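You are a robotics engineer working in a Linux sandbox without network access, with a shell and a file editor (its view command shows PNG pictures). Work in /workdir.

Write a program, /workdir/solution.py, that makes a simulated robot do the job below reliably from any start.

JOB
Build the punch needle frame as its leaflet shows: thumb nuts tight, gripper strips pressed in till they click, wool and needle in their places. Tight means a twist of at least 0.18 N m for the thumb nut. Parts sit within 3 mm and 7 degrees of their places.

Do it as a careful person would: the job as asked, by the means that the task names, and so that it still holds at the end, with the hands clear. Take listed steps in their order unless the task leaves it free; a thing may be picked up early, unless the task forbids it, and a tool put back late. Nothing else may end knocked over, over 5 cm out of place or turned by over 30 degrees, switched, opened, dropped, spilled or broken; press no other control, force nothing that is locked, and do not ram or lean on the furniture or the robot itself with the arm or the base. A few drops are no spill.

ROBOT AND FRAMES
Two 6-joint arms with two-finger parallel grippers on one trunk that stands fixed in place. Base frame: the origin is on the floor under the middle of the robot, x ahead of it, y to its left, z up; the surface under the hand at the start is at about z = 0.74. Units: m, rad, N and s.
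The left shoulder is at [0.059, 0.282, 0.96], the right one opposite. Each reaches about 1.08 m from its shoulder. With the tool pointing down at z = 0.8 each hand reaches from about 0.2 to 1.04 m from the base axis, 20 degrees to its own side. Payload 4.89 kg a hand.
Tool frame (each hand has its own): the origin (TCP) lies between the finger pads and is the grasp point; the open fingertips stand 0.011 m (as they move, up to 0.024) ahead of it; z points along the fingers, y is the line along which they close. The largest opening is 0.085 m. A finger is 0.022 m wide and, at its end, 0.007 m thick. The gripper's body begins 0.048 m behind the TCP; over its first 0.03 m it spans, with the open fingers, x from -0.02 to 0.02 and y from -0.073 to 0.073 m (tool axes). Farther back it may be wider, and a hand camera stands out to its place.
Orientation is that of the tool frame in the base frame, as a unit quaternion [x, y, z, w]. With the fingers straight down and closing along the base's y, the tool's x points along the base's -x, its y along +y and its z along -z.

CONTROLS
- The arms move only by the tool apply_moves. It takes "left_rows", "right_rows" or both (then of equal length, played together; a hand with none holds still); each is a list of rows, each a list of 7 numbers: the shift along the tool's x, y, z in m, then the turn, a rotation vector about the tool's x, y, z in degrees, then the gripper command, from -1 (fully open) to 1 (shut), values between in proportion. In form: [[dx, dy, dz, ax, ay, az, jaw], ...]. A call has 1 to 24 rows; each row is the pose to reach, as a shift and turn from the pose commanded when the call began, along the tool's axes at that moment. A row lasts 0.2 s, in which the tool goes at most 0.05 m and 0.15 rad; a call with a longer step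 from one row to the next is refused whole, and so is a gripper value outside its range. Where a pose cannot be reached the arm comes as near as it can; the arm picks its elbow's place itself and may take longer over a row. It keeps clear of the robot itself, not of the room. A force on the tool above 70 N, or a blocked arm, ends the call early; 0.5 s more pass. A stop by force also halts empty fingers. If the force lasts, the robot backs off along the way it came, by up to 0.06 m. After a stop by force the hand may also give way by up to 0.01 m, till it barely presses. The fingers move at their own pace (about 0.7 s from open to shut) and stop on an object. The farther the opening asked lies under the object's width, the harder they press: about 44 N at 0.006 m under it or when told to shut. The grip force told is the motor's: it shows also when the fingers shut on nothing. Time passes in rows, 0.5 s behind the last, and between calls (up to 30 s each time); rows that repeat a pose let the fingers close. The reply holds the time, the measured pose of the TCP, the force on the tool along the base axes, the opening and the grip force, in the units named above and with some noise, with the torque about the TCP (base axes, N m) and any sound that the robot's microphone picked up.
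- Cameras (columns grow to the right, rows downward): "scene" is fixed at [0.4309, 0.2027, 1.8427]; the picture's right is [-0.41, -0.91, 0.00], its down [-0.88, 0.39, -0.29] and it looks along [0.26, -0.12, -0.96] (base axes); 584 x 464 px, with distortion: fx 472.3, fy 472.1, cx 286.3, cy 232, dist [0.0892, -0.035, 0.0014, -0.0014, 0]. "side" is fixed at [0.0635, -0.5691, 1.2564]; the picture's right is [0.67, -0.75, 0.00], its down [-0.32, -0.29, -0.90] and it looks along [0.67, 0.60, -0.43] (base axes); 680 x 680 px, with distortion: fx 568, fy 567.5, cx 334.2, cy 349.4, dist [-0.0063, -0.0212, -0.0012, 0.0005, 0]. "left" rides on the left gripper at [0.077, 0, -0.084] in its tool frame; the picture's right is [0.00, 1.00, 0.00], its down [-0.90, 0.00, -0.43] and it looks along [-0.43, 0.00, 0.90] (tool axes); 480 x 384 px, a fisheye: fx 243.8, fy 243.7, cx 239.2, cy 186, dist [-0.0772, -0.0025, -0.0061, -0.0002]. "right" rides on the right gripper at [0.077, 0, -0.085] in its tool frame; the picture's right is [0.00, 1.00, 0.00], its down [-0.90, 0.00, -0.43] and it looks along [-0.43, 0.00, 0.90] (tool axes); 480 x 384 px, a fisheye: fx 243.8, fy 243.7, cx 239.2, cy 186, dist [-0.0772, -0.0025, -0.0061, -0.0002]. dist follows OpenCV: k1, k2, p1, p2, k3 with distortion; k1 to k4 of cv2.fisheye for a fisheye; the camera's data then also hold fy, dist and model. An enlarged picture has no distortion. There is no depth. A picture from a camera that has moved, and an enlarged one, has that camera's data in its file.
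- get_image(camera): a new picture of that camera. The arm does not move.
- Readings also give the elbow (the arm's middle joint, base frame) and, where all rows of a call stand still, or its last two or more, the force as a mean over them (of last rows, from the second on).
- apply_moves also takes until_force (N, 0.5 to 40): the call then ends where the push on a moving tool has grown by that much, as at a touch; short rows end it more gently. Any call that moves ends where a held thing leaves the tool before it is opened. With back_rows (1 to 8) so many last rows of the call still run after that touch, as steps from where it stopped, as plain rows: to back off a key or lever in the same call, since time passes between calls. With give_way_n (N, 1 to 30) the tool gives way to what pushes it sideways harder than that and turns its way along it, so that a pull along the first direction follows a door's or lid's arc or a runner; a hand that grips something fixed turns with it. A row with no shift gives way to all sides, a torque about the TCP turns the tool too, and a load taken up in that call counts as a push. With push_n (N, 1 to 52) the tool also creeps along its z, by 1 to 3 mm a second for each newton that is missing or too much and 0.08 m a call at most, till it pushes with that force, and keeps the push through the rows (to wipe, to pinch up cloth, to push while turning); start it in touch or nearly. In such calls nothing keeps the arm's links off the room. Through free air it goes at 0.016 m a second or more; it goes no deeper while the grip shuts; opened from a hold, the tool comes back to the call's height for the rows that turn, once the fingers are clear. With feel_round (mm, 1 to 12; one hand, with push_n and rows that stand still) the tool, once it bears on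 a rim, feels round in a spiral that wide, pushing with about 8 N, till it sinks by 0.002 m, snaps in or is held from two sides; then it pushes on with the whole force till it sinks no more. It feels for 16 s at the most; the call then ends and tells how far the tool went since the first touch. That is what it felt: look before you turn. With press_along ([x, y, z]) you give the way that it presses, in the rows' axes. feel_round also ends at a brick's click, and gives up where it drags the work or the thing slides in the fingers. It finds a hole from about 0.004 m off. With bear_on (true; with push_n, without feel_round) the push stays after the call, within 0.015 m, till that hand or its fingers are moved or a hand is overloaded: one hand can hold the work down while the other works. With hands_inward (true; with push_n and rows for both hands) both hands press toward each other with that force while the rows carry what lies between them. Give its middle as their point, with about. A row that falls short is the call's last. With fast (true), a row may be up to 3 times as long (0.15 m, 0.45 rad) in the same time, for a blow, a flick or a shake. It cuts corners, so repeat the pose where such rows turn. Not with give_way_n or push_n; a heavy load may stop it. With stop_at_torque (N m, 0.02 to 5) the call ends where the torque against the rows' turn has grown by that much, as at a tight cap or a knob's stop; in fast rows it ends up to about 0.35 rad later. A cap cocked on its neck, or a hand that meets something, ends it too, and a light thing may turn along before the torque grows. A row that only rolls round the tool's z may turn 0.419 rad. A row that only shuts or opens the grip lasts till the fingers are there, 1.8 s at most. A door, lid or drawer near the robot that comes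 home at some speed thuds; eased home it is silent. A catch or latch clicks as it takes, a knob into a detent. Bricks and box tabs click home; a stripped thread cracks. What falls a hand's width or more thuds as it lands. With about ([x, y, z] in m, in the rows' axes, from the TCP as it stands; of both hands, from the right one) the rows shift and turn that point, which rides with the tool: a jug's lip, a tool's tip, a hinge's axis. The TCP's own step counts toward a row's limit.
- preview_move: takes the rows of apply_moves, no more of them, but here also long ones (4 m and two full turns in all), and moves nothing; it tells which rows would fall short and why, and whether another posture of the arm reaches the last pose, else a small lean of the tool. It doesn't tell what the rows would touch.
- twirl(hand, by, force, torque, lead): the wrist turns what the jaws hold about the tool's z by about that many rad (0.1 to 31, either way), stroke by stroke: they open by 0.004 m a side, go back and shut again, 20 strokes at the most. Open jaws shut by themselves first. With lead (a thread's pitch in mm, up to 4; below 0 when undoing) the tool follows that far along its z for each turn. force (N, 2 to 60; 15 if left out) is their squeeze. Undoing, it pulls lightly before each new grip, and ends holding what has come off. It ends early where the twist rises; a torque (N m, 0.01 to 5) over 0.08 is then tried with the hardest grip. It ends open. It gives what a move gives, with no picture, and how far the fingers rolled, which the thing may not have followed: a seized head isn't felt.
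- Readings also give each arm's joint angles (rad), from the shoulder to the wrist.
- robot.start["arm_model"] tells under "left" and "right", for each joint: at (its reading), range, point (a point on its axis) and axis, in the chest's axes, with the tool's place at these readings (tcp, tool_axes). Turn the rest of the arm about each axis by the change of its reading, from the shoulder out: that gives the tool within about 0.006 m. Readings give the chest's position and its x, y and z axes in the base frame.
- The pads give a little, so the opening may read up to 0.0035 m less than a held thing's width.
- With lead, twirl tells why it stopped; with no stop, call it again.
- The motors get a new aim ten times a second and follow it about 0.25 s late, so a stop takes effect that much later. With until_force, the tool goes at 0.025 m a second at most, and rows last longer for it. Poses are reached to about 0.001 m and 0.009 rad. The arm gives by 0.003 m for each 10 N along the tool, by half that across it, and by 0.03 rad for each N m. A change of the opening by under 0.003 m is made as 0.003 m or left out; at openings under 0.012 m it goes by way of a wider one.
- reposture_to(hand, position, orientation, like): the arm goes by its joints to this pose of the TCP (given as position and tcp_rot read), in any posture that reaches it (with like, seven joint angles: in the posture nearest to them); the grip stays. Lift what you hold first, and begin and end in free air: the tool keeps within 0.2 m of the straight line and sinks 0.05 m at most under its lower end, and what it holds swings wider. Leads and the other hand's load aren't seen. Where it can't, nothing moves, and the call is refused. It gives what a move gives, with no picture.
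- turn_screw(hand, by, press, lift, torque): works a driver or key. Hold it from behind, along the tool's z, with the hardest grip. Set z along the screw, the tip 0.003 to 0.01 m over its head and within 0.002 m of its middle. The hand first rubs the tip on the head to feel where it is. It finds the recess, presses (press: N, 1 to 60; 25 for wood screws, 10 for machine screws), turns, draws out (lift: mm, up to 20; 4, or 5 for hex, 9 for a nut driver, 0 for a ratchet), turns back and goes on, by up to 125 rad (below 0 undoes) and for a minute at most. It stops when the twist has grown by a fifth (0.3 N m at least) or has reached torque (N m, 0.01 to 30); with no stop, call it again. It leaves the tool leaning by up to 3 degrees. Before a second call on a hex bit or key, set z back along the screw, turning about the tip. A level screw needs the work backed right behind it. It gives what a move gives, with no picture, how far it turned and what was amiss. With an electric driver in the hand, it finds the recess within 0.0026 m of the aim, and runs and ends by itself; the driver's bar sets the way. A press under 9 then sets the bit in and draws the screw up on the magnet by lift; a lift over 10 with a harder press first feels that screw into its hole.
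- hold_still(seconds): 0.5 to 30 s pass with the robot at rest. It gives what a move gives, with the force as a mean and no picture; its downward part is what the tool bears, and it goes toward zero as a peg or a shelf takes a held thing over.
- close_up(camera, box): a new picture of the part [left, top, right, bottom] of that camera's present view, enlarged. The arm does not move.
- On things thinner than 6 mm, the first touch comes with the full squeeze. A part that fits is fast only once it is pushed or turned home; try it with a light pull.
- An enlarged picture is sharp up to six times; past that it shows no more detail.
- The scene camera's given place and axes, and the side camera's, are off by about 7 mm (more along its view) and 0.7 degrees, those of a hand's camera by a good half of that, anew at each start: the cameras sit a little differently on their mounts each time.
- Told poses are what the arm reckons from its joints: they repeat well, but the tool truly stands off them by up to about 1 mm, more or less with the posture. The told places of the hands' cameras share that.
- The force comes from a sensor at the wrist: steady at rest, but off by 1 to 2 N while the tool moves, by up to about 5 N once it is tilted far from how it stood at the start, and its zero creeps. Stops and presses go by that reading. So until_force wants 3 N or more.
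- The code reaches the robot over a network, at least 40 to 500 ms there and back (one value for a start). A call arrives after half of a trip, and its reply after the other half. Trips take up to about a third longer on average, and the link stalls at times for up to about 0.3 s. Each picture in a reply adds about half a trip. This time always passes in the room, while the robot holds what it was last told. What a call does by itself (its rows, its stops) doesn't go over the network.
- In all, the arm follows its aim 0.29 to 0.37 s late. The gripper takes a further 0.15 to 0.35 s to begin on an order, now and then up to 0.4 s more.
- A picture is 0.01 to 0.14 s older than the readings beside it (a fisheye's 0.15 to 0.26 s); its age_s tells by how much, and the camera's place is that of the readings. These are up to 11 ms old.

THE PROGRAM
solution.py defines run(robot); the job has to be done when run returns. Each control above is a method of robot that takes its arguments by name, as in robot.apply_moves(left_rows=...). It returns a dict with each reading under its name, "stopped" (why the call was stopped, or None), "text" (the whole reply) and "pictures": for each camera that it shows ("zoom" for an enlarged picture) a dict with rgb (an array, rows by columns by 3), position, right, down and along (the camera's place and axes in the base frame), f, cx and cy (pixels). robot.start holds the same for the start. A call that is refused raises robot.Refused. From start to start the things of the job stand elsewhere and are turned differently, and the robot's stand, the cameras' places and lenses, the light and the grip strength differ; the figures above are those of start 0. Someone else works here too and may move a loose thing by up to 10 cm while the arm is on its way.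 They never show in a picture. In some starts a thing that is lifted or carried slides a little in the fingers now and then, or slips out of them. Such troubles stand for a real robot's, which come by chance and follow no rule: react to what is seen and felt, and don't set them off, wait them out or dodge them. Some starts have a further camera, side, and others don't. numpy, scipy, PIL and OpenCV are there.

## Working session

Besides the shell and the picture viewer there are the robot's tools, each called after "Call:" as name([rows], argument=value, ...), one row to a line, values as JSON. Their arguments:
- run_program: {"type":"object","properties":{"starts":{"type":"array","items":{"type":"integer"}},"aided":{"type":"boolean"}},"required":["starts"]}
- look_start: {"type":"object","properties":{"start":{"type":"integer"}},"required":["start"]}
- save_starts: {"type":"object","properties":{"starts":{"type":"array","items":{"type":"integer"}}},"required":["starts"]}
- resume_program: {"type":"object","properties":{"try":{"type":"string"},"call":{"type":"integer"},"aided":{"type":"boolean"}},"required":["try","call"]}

Start 0 reads:
clock: 0.0
left_position: [0.5359, 0.2841, 1.0614]
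left_tcp_rot: [0.0, 1.0, 0.0, 0.0]
left_contact_force: [0.0, 0.0, 0.0]
left_wrist_torque: [0.0, 0.0, 0.0]
left_opening: 0.0851
left_grip_force: 0.1
left_joint angles: [0.003, -0.017, 0.0, 1.798, 1.78, 1.571, 0.005]
left_elbow: [0.0529, 0.413, 1.3847]
right_position: [0.5182, -0.2135, 1.0928]
right_tcp_rot: [0.0, 1.0, 0.0, 0.0]
right_contact_force: [0.0, 0.0, 0.0]
right_wrist_torque: [0.0, 0.0, 0.0]
right_opening: 0.0851
right_grip_force: 0.2
right_joint angles: [0.154, -0.01, 0.0, 1.71, 1.7, 1.571, 0.154]
right_elbow: [0.054, -0.4141, 1.3849]
chest position: [-0.0001, 0.0001, 0.9601]
chest axes: [[1.0, 0.0, 0.0], [0.0, 1.0, 0.0], [0.0, 0.0, 1.0]]
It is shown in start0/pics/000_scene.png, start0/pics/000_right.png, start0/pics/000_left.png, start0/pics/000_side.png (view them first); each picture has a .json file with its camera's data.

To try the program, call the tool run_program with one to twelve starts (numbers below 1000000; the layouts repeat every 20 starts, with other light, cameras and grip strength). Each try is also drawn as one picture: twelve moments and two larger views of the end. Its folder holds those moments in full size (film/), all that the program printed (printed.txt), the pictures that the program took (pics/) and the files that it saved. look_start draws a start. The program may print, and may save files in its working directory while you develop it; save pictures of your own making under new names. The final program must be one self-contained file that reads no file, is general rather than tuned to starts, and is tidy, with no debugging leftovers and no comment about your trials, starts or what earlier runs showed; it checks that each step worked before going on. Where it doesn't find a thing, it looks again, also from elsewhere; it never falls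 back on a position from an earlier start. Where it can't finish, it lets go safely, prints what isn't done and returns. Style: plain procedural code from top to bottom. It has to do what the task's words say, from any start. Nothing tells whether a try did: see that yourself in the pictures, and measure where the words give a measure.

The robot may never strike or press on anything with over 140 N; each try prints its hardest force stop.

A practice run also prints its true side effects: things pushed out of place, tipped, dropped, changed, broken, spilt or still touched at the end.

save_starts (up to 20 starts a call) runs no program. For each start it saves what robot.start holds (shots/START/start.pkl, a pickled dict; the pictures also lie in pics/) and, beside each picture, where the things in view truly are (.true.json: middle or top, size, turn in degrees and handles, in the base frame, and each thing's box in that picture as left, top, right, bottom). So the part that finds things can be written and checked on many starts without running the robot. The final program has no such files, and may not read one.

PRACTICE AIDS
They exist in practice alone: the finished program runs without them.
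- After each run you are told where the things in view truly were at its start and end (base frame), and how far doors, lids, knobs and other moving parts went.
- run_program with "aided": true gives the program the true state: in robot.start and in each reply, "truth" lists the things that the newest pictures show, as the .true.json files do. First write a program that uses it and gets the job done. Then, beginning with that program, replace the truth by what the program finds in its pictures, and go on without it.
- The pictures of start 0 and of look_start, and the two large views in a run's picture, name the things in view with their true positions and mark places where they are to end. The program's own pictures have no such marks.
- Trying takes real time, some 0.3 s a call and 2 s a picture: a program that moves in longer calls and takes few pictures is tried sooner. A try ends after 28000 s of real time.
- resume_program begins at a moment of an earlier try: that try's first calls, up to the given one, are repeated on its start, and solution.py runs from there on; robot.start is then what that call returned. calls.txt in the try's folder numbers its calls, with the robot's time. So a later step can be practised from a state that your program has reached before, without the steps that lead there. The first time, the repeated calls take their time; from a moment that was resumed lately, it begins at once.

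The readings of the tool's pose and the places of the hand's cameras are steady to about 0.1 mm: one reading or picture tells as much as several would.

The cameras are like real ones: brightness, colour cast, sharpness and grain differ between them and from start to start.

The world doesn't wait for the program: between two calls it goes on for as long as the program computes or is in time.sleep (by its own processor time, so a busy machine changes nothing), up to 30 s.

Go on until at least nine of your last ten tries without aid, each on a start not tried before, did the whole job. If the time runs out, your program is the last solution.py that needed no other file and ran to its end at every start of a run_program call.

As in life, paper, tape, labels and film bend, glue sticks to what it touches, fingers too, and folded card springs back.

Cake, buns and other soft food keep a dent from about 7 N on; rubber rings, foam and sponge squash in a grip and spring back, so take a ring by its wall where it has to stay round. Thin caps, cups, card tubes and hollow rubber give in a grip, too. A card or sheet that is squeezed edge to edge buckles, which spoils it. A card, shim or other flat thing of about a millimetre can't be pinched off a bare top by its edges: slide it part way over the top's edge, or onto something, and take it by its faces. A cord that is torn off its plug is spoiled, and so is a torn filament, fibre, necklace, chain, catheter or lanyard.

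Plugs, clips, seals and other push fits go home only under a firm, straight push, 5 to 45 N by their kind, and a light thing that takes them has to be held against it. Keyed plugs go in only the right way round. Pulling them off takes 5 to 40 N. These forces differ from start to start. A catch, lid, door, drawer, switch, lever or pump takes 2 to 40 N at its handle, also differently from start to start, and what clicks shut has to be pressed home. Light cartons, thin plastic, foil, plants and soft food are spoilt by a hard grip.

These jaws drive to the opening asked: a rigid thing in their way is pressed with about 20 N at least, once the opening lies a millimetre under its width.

```bash
cd /workdir; ls -laR . | head -60; nproc; python3 -V; pip list 2>/dev/null | head -50
```

```text
.:
total 16
drwxr-xr-x  4 agent agent 4096 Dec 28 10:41 .
drwxr-xr-x 22 root  root  4096 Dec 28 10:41 ..
drwxr-xr-x  2 agent agent 4096 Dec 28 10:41 pics
drwxr-xr-x  3 agent agent 4096 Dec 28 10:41 start0

./pics:
total 8
drwxr-xr-x 2 agent agent 4096 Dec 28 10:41 .
drwxr-xr-x 4 agent agent 4096 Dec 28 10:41 ..

./start0:
total 12
drwxr-xr-x 3 agent agent 4096 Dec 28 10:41 .
drwxr-xr-x 4 agent agent 4096 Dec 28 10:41 ..
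drwxr-xr-x 2 agent agent 4096 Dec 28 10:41 pics

./start0/pics:
total 1784
drwxr-xr-x 2 agent agent   4096 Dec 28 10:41 .
drwxr-xr-x 3 agent agent   4096 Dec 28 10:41 ..
-rw-r--r-- 1 agent agent    273 Jan  1  1970 000_left.json
-rw-r--r-- 1 agent agent 290685 Jan  1  1970 000_left.png
-rw-r--r-- 1 agent agent    277 Jan  1  1970 000_right.json
-rw-r--r-- 1 agent agent 338157 Jan  1  1970 000_right.png
-rw-r--r-- 1 agent agent    275 Jan  1  1970 000_scene.json
-rw-r--r-- 1 agent agent 434069 Jan  1  1970 000_scene.png
-rw-r--r-- 1 agent agent    279 Jan  1  1970 000_side.json
-rw-r--r-- 1 agent agent 736505 Jan  1  1970 000_side.png
2
Python 3.13.15
```

View /workdir/start0/pics/000_scene.png

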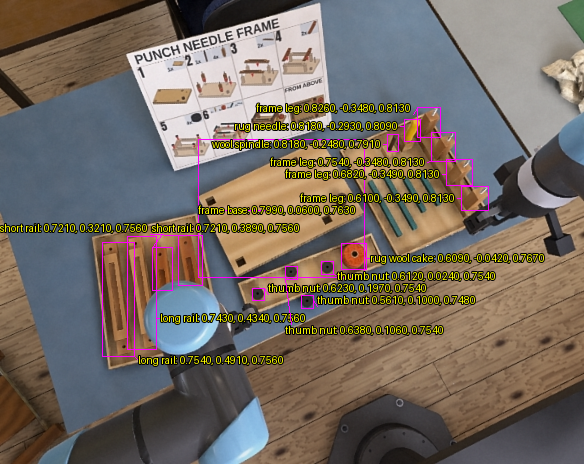

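View /workdir/start0/pics/000_right.png

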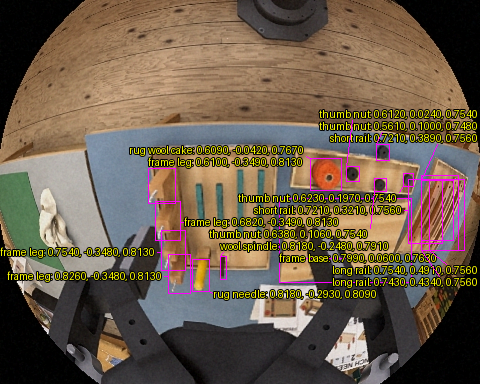

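View /workdir/start0/pics/000_left.png

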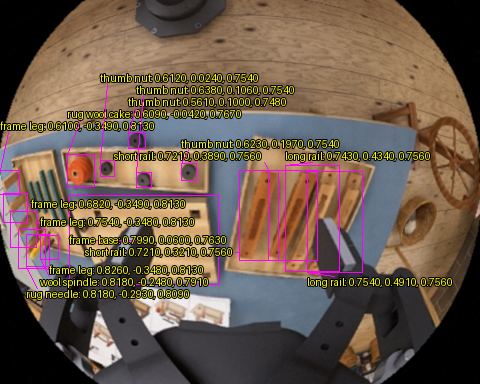

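View /workdir/start0/pics/000_side.png

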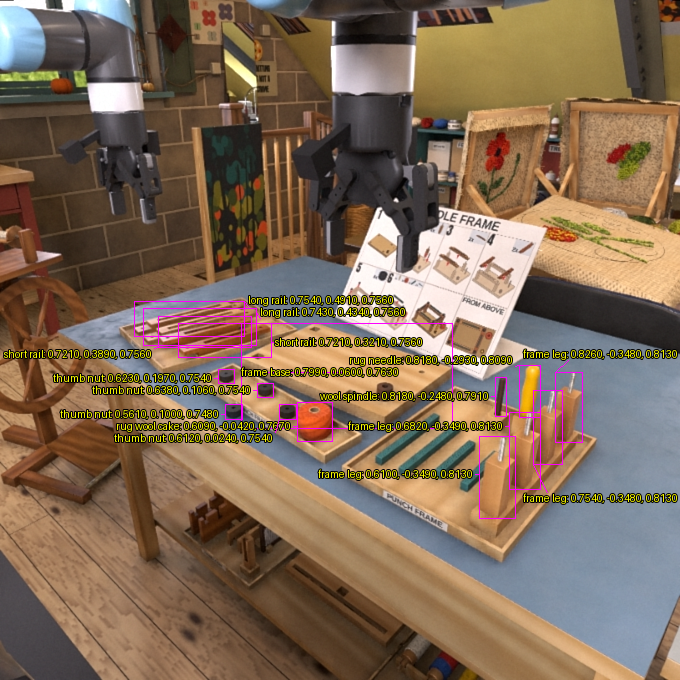

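Call:
save_starts(starts=[0,1,2,3,4,5,6,7,8,9,10,11,12,13,14,15,16,17,18,19])

```text
shots/0: start.pkl, pics/000_scene.true.json, pics/000_right.true.json, pics/000_left.true.json, pics/000_side.true.json
shots/1: start.pkl, pics/000_scene.true.json, pics/000_right.true.json, pics/000_left.true.json, pics/000_side.true.json
shots/2: start.pkl, pics/000_scene.true.json, pics/000_right.true.json, pics/000_left.true.json, pics/000_side.true.json
shots/3: start.pkl, pics/000_scene.true.json, pics/000_right.true.json, pics/000_left.true.json, pics/000_side.true.json
shots/4: start.pkl, pics/000_scene.true.json, pics/000_right.true.json, pics/000_left.true.json, pics/000_side.true.json
shots/5: start.pkl, pics/000_scene.true.json, pics/000_right.true.json, pics/000_left.true.json, pics/000_side.true.json
shots/6: start.pkl, pics/000_scene.true.json, pics/000_right.true.json, pics/000_left.true.json, pics/000_side.true.json
shots/7: start.pkl, pics/000_scene.true.json, pics/000_right.true.json, pics/000_left.true.json, pics/000_side.true.json
shots/8: start.pkl, pics/000_scene.true.json, pics/000_right.true.json, pics/000_left.true.json, pics/000_side.true.json
shots/9: start.pkl, pics/000_scene.true.json, pics/000_right.true.json, pics/000_left.true.json, pics/000_side.true.json
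shots/10: start.pkl, pics/000_scene.true.json, pics/000_right.true.json, pics/000_left.true.json, pics/000_side.true.json
shots/11: start.pkl, pics/000_scene.true.json, pics/000_right.true.json, pics/000_left.true.json, pics/000_side.true.json
shots/12: start.pkl, pics/000_scene.true.json, pics/000_right.true.json, pics/000_left.true.json, pics/000_side.true.json
shots/13: start.pkl, pics/000_scene.true.json, pics/000_right.true.json, pics/000_left.true.json, pics/000_side.true.json
shots/14: start.pkl, pics/000_scene.true.json, pics/000_right.true.json, pics/000_left.true.json, pics/000_side.true.json
shots/15: start.pkl, pics/000_scene.true.json, pics/000_right.true.json, pics/000_left.true.json, pics/000_side.true.json
shots/16: start.pkl, pics/000_scene.true.json, pics/000_right.true.json, pics/000_left.true.json, pics/000_side.true.json
shots/17: start.pkl, pics/000_scene.true.json, pics/000_right.true.json, pics/000_left.true.json, pics/000_side.true.json
shots/18: start.pkl, pics/000_scene.true.json, pics/000_right.true.json, pics/000_left.true.json, pics/000_side.true.json
shots/19: start.pkl, pics/000_scene.true.json, pics/000_right.true.json, pics/000_left.true.json, pics/000_side.true.json
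```

```bash
cd /workdir; cat start0/pics/*.json; python3 -c "
import numpy, scipy, cv2, PIL
print(numpy.__version__, scipy.__version__, cv2.__version__, PIL.__version__)"; python3 -c "import matplotlib; print(matplotlib.__version__)"; free -g
```

```text
{"position": [0.4587, 0.2835, 1.1461], "right": [0.0004, 1.0, -0.0007], "down": [0.9023, -0.0, 0.4311], "along": [0.4311, -0.0008, -0.9023], "f": 243.8, "cx": 239.2, "cy": 186.0, "fy": 243.7, "dist": [-0.0772, -0.0025, -0.0061, -0.0002], "model": "fisheye", "age_s": 0.245}{"position": [0.4412, -0.2134, 1.1772], "right": [0.0012, 1.0, -0.0002], "down": [0.9024, -0.0009, 0.4309], "along": [0.4309, -0.0007, -0.9024], "f": 243.8, "cx": 239.2, "cy": 186.0, "fy": 243.7, "dist": [-0.0772, -0.0025, -0.0061, -0.0002], "model": "fisheye", "age_s": 0.222}{"position": [0.4309, 0.2027, 1.8427], "right": [-0.4062, -0.9138, 0.0], "down": [-0.8751, 0.389, -0.2879], "along": [0.2631, -0.117, -0.9576], "f": 472.3, "cx": 286.3, "cy": 232.0, "fy": 472.1, "dist": [0.0892, -0.035, 0.0014, -0.0014, 0], "model": "radial", "age_s": 0.051}{"position": [0.0635, -0.5691, 1.2564], "right": [0.6668, -0.7452, 0.0], "down": [-0.3187, -0.2852, -0.9039], "along": [0.6736, 0.6028, -0.4277], "f": 568.0, "cx": 334.2, "cy": 349.4, "fy": 567.5, "dist": [-0.0063, -0.0212, -0.0012, 0.0005, 0], "model": "radial", "age_s": 0.037}2.3.5 1.16.1 4.12.0 12.3.0
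               total        used        free      shared  buff/cache   available
Mem:               3           0           3           0           0           3
Swap:              0           0           0Traceback (most recent call last):
  File "<string>", line 1, in <module>
    import matplotlib; print(matplotlib.__version__)
    ^^^^^^^^^^^^^^^^^
ModuleNotFoundError: No module named 'matplotlib'
```

```bash
cd /workdir; ls shots/0 shots/0/pics; cat shots/0/pics/000_scene.true.json; echo; python3 -c "
import pickle
s=pickle.load(open('shots/0/start.pkl','rb'))
for k,v in s.items():
    if k=='pictures':
        for c,p in v.items(): print(c,{a:(b if a!='rgb' else b.shape) for a,b in p.items()})
    else: print(k,':',v)
"
```

```text
shots/0:
pics
start.pkl

shots/0/pics:
000_left.json
000_left.png
000_left.true.json
000_right.json
000_right.png
000_right.true.json
000_scene.json
000_scene.png
000_scene.true.json
000_side.json
000_side.png
000_side.true.json
{"time_s": 0.0, "things": [{"name": "frame base", "centre": [0.799, 0.06, 0.763], "size": [0.34, 0.22, 0.046], "yaw": -88.0, "tilt": 0, "foot_top_z": [0.74, 0.786], "box": [198, 139, 364, 277]}, {"name": "frame leg", "centre": [0.61, -0.349, 0.813], "size": [0.026, 0.026, 0.126], "yaw": -90.0, "tilt": 0, "foot_top_z": [0.75, 0.876], "box": [461, 186, 488, 210]}, {"name": "frame leg", "centre": [0.682, -0.349, 0.813], "size": [0.026, 0.026, 0.126], "yaw": -90.0, "tilt": 0, "foot_top_z": [0.75, 0.876], "box": [446, 159, 472, 185]}, {"name": "frame leg", "centre": [0.754, -0.348, 0.813], "size": [0.026, 0.026, 0.126], "yaw": -90.0, "tilt": 0, "foot_top_z": [0.75, 0.876], "box": [431, 132, 455, 161]}, {"name": "frame leg", "centre": [0.826, -0.348, 0.813], "size": [0.026, 0.026, 0.126], "yaw": -90.0, "tilt": 0, "foot_top_z":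 [0.75, 0.876], "box": [417, 107, 440, 137]}, {"name": "long rail", "centre": [0.754, 0.491, 0.756], "size": [0.26, 0.03, 0.02], "yaw": -11.0, "tilt": 0, "foot_top_z": [0.746, 0.766], "box": [102, 242, 134, 356]}, {"name": "long rail", "centre": [0.743, 0.434, 0.756], "size": [0.26, 0.03, 0.02], "yaw": -11.0, "tilt": 0, "foot_top_z": [0.746, 0.766], "box": [127, 236, 156, 349]}, {"name": "short rail", "centre": [0.721, 0.389, 0.756], "size": [0.2, 0.03, 0.02], "yaw": 166.0, "tilt": 0, "foot_top_z": [0.746, 0.766], "box": [152, 247, 172, 290]}, {"name": "short rail", "centre": [0.721, 0.321, 0.756], "size": [0.2, 0.03, 0.02], "yaw": -11.0, "tilt": 0, "foot_top_z": [0.746, 0.766], "box": [178, 235, 202, 285]}, {"name": "wool spindle", "centre": [0.818, -0.248, 0.791], "size": [0.01, 0.01, 0.085], "yaw": -90.0, "tilt": 0, "foot_top_z": [0.749, 0.834], "box": [387, 134, 398, 151]}, {"name": "rug wool cake", "centre": [0.609, -0.042, 0.767], "size": [0.054, 0.054, 0.042], "yaw": -59.0, "tilt": 0, "foot_top_z": [0.746, 0.788], "box": [341, 243, 366, 269]}, {"name": "rug needle", "centre": [0.818, -0.293, 0.809], "size": [0.021, 0.021, 0.118], "yaw": -90.0, "tilt": 0, "foot_top_z": [0.75, 0.868], "box": [404, 119, 420, 141]}, {"name": "thumb nut", "centre": [0.623, 0.197, 0.754], "size": [0.028, 0.028, 0.016], "yaw": -94.0, "tilt": 0, "foot_top_z": [0.746, 0.762], "box": [252, 288, 264, 300]}, {"name": "thumb nut", "centre": [0.561, 0.1, 0.748], "size": [0.028, 0.028, 0.016], "yaw": 41.0, "tilt": 0, "foot_top_z": [0.74, 0.756], "box": [301, 295, 313, 308]}, {"name": "thumb nut", "centre": [0.638, 0.106, 0.754], "size": [0.028, 0.028, 0.016], "yaw": 159.0, "tilt": 0, "foot_top_z": [0.746, 0.762], "box": [285, 266, 297, 279]}, {"name": "thumb nut", "centre": [0.612, 0.024, 0.754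], "size": [0.028, 0.028, 0.016], "yaw": -94.0, "tilt": 0, "foot_top_z": [0.746, 0.762], "box": [321, 261, 333, 274]}]}
stopped : None
text : clock: 0.0
left_position: [0.5359, 0.2841, 1.0614]
left_tcp_rot: [0.0, 1.0, 0.0, 0.0]
left_contact_force: [0.0, 0.0, 0.0]
left_wrist_torque: [0.0, 0.0, 0.0]
left_opening: 0.0851
left_grip_force: 0.1
left_joint angles: [0.003, -0.017, 0.0, 1.798, 1.78, 1.571, 0.005]
left_elbow: [0.0529, 0.413, 1.3847]
right_position: [0.5182, -0.2135, 1.0928]
right_tcp_rot: [0.0, 1.0, 0.0, 0.0]
right_contact_force: [0.0, 0.0, 0.0]
right_wrist_torque: [0.0, 0.0, 0.0]
right_opening: 0.0851
right_grip_force: 0.2
right_joint angles: [0.154, -0.01, 0.0, 1.71, 1.7, 1.571, 0.154]
right_elbow: [0.054, -0.4141, 1.3849]
chest position: [-0.0001, 0.0001, 0.9601]
chest axes: [[1.0, 0.0, 0.0], [0.0, 1.0, 0.0], [0.0, 0.0, 1.0]]
clock : 0.0
left_position : [0.5359, 0.2841, 1.0614]
left_tcp_rot : [0.0, 1.0, 0.0, 0.0]
left_contact_force : [0.0, 0.0, 0.0]
left_wrist_torque : [0.0, 0.0, 0.0]
left_opening : 0.0851
left_grip_force : 0.1
left_joint angles : [0.003, -0.017, 0.0, 1.798, 1.78, 1.571, 0.005]
left_elbow : [0.0529, 0.413, 1.3847]
right_position : [0.5182, -0.2135, 1.0928]
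right_tcp_rot : [0.0, 1.0, 0.0, 0.0]
right_contact_force : [0.0, 0.0, 0.0]
right_wrist_torque : [0.0, 0.0, 0.0]
right_opening : 0.0851
right_grip_force : 0.2
right_joint angles : [0.154, -0.01, 0.0, 1.71, 1.7, 1.571, 0.154]
right_elbow : [0.054, -0.4141, 1.3849]
chest position : [-0.0001, 0.0001, 0.9601]
chest axes : [[1.0, 0.0, 0.0], [0.0, 1.0, 0.0], [0.0, 0.0, 1.0]]
scene {'position': array([0.4309, 0.2027, 1.8427]), 'right': array([-0.4062, -0.9138,  0.    ]), 'down': array([-0.8751,  0.389 , -0.2879]), 'along': array([ 0.2631, -0.117 , -0.9576]), 'f': 472.3, 'cx': 286.3, 'cy': 232.0, 'fy': 472.1, 'dist': array([ 0.0892, -0.035 ,  0.0014, -0.0014,  0.    ]), 'model': 'radial', 'age_s': 0.051, 'rgb': (464, 584, 3)}
right {'position': array([ 0.4412, -0.2134,  1.1772]), 'right': array([ 1.2e-03,  1.0e+00, -2.0e-04]), 'down': array([ 9.024e-01, -9.000e-04,  4.309e-01]), 'along': array([ 4.309e-01, -7.000e-04, -9.024e-01]), 'f': 243.8, 'cx': 239.2, 'cy': 186.0, 'fy': 243.7, 'dist': array([-0.0772, -0.0025, -0.0061, -0.0002]), 'model': 'fisheye', 'age_s': 0.222, 'rgb': (384, 480, 3)}
left {'position': array([0.4587, 0.2835, 1.1461]), 'right': array([ 4.e-04,  1.e+00, -7.e-04]), 'down': array([ 0.9023, -0.    ,  0.4311]), 'along': array([ 4.311e-01, -8.000e-04, -9.023e-01]), 'f': 243.8, 'cx': 239.2, 'cy': 186.0, 'fy': 243.7, 'dist': array([-0.0772, -0.0025, -0.0061, -0.0002]), 'model': 'fisheye', 'age_s': 0.245, 'rgb': (384, 480, 3)}
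side {'position': array([ 0.0635, -0.5691,  1.2564]), 'right': array([ 0.6668, -0.7452,  0.    ]), 'down': array([-0.3187, -0.2852, -0.9039]), 'along': array([ 0.6736,  0.6028, -0.4277]), 'f': 568.0, 'cx': 334.2, 'cy': 349.4, 'fy': 567.5, 'dist': array([-0.0063, -0.0212, -0.0012,  0.0005,  0.    ]), 'model': 'radial', 'age_s': 0.037, 'rgb': (680, 680, 3)}
arm_model : {'left': {'at': [0.00384, -0.0171, 0.0, 1.79734, 1.78093, 1.57045, 0.00454], 'range': [[-2.96706, 2.96706], [-1.65806, 1.95477], [0.0, 0.0], [0.03491, 2.86234], [-1.15192, 4.76475], [-2.96706, 2.96706], [-3.05433, 3.05433]], 'point': [[0.06, 0.42, 0.0], [0.0595, 0.282, 0.0], [0.0595, 0.282, 0.0], [0.0527, 0.413, 0.4249], [0.4361, 0.4116, 0.3434], [0.4357, 0.2846, 0.3434], [0.5357, 0.2842, 0.2435]], 'axis': [[0.0, 0.0, -1.0], [0.0038, 1.0, 0.0], [0.0, 0.0, 0.0], [0.0038, 1.0, 0.0], [-0.0038, -1.0, 0.0], [1.0, -0.0038, 0.0007], [-0.0007, 0.0003, 1.0]], 'slides': [False, False, False, False, False, False, False], 'tcp': [0.5358, 0.2841, 0.1015], 'tool_axes': [[-1.0, -0.0008, -0.0007], [-0.0008, 1.0, -0.0003], [0.0007, -0.0003, -1.0]]}, 'right': {'at': [0.15359, -0.01082, 0.0, 1.71042, 1.7003, 1.57027, 0.15376], 'range': [[-2.96706, 2.96706], [-1.65806, 1.95477], [0.0, 0.0], [0.03491, 2.86234], [-1.15192, 4.76475], [-2.96706, 2.96706], [-3.05433, 3.05433]], 'point': [[0.06, -0.42, 0.0], [0.0389, -0.2836, 0.0], [0.0389, -0.2836, 0.0], [0.0544, -0.4138, 0.425], [0.4386, -0.3543, 0.3746], [0.4191, -0.2288, 0.3746], [0.518, -0.2134, 0.2747]], 'axis': [[0.0, 0.0, 1.0], [-0.153, 0.9882, 0.0], [0.0, 0.0, 0.0], [-0.153, 0.9882, 0.0], [0.153, -0.9882, 0.0], [-0.9882, -0.153, -0.0006], [0.0005, 0.0006, -1.0]], 'slides': [False, False, False, False, False, False, False], 'tcp': [0.5181, -0.2133, 0.1326], 'tool_axes': [[-1.0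, 0.0001, -0.0005], [0.0001, 1.0, 0.0006], [0.0005, 0.0006, -1.0]]}}
```

```bash
cd /workdir; python3 -c "
import pickle, numpy as np, cv2
ims=[]
for i in range(20):
    s=pickle.load(open(f'shots/{i}/start.pkl','rb'))
    im=s['pictures']['scene']['rgb']
    print(i,im.shape,s['pictures']['scene']['position'],s['pictures']['scene']['f'],list(s['pictures']), s['left_position'], s['right_position'])
    im=cv2.resize(im,(584,464)).copy(); cv2.putText(im,str(i),(5,25),0,0.9,(255,255,0),2)
    ims.append(im)
for k in range(0,20,9):
    sub=ims[k:k+9]
    while len(sub)%3: sub.append(np.zeros_like(ims[0]))
    m=np.vstack([np.hstack(sub[j:j+3]) for j in range(0,len(sub),3)])
    cv2.imwrite(f'pics/scenes{k}.png',m[:,:,::-1])
"
```

```text
0 (464, 584, 3) [0.4309 0.2027 1.8427] 472.3 ['scene', 'right', 'left', 'side'] [0.5359, 0.2841, 1.0614] [0.5182, -0.2135, 1.0928]
1 (464, 584, 3) [0.2133 0.1804 1.8337] 536.8 ['scene', 'right', 'left', 'side'] [0.6532, 0.4097, 1.0019] [0.5467, -0.1254, 1.0739]
2 (464, 584, 3) [0.3476 0.219  1.8709] 467.8 ['scene', 'right', 'left', 'side'] [0.4892, 0.3723, 1.0731] [0.5556, -0.073, 1.0918]
3 (464, 584, 3) [0.6518 0.1246 1.8687] 416.7 ['scene', 'right', 'left', 'side'] [0.5787, 0.4725, 1.003] [0.5594, -0.0367, 1.0456]
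4 (464, 584, 3) [ 0.6679 -0.0191  1.881 ] 469.2 ['scene', 'right', 'left', 'side'] [0.5351, 0.1672, 1.0686] [0.5075, -0.2391, 1.0177]
5 (464, 584, 3) [0.2815 0.3432 1.8364] 474.4 ['scene', 'right', 'left', 'side'] [0.6318, 0.4305, 1.0468] [0.6729, -0.2123, 1.0326]
6 (464, 584, 3) [0.4369 0.2568 1.8631] 461.7 ['scene', 'right', 'left', 'side'] [0.5729, 0.3419, 1.0184] [0.5719, -0.1622, 1.0695]
7 (464, 584, 3) [0.1469 0.2267 1.8257] 571.4 ['scene', 'right', 'left', 'side'] [0.5262, 0.3119, 1.0337] [0.5359, -0.1651, 1.0901]
8 (464, 584, 3) [0.4272 0.1192 1.8733] 496.5 ['scene', 'right', 'left', 'side'] [0.5395, 0.1503, 1.0035] [0.6961, -0.3089, 1.0058]
9 (464, 584, 3) [0.4971 0.1477 1.8568] 517.7 ['scene', 'right', 'left', 'side'] [0.5142, 0.3066, 1.0112] [0.5392, -0.1525, 1.0575]
10 (464, 584, 3) [0.4613 0.2514 1.8741] 453.7 ['scene', 'right', 'left', 'side'] [0.5778, 0.3341, 1.0299] [0.6262, -0.2255, 1.0263]
11 (464, 584, 3) [0.1948 0.1975 1.8332] 515.0 ['scene', 'right', 'left', 'side'] [0.5671, 0.4228, 1.0923] [0.6108, -0.1175, 1.0415]
12 (464, 584, 3) [0.4733 0.1418 1.8403] 431.2 ['scene', 'right', 'left', 'side'] [0.5197, 0.3613, 0.9981] [0.5554, -0.0761, 1.0266]
13 (464, 584, 3) [0.4175 0.1614 1.8254] 504.0 ['scene', 'right', 'left', 'side'] [0.6551, 0.4131, 1.0374] [0.5507, -0.1066, 1.0291]
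14 (464, 584, 3) [0.5541 0.238  1.8669] 432.5 ['scene', 'right', 'left', 'side'] [0.6124, 0.4297, 0.9881] [0.5894, -0.095, 0.9945]
15 (464, 584, 3) [0.7577 0.0327 2.217 ] 617.4 ['scene', 'right', 'left', 'side'] [0.6062, 0.3088, 1.0507] [0.5484, -0.1154, 1.001]
16 (464, 584, 3) [0.2416 0.2803 1.8183] 538.5 ['scene', 'right', 'left', 'side'] [0.5896, 0.5282, 1.0262] [0.5522, -0.096, 1.0665]
17 (464, 584, 3) [0.1397 0.1714 1.8346] 526.3 ['scene', 'right', 'left', 'side'] [0.5738, 0.3956, 0.9899] [0.5564, -0.0699, 1.053]
18 (464, 584, 3) [0.3283 0.0595 1.8569] 506.4 ['scene', 'right', 'left', 'side'] [0.5847, 0.3743, 1.0412] [0.581, -0.224, 1.0091]
19 (464, 584, 3) [0.141  0.3051 2.1556] 617.4 ['scene', 'right', 'left', 'side'] [0.5738, 0.3176, 1.0908] [0.5396, -0.152, 1.0728]
```

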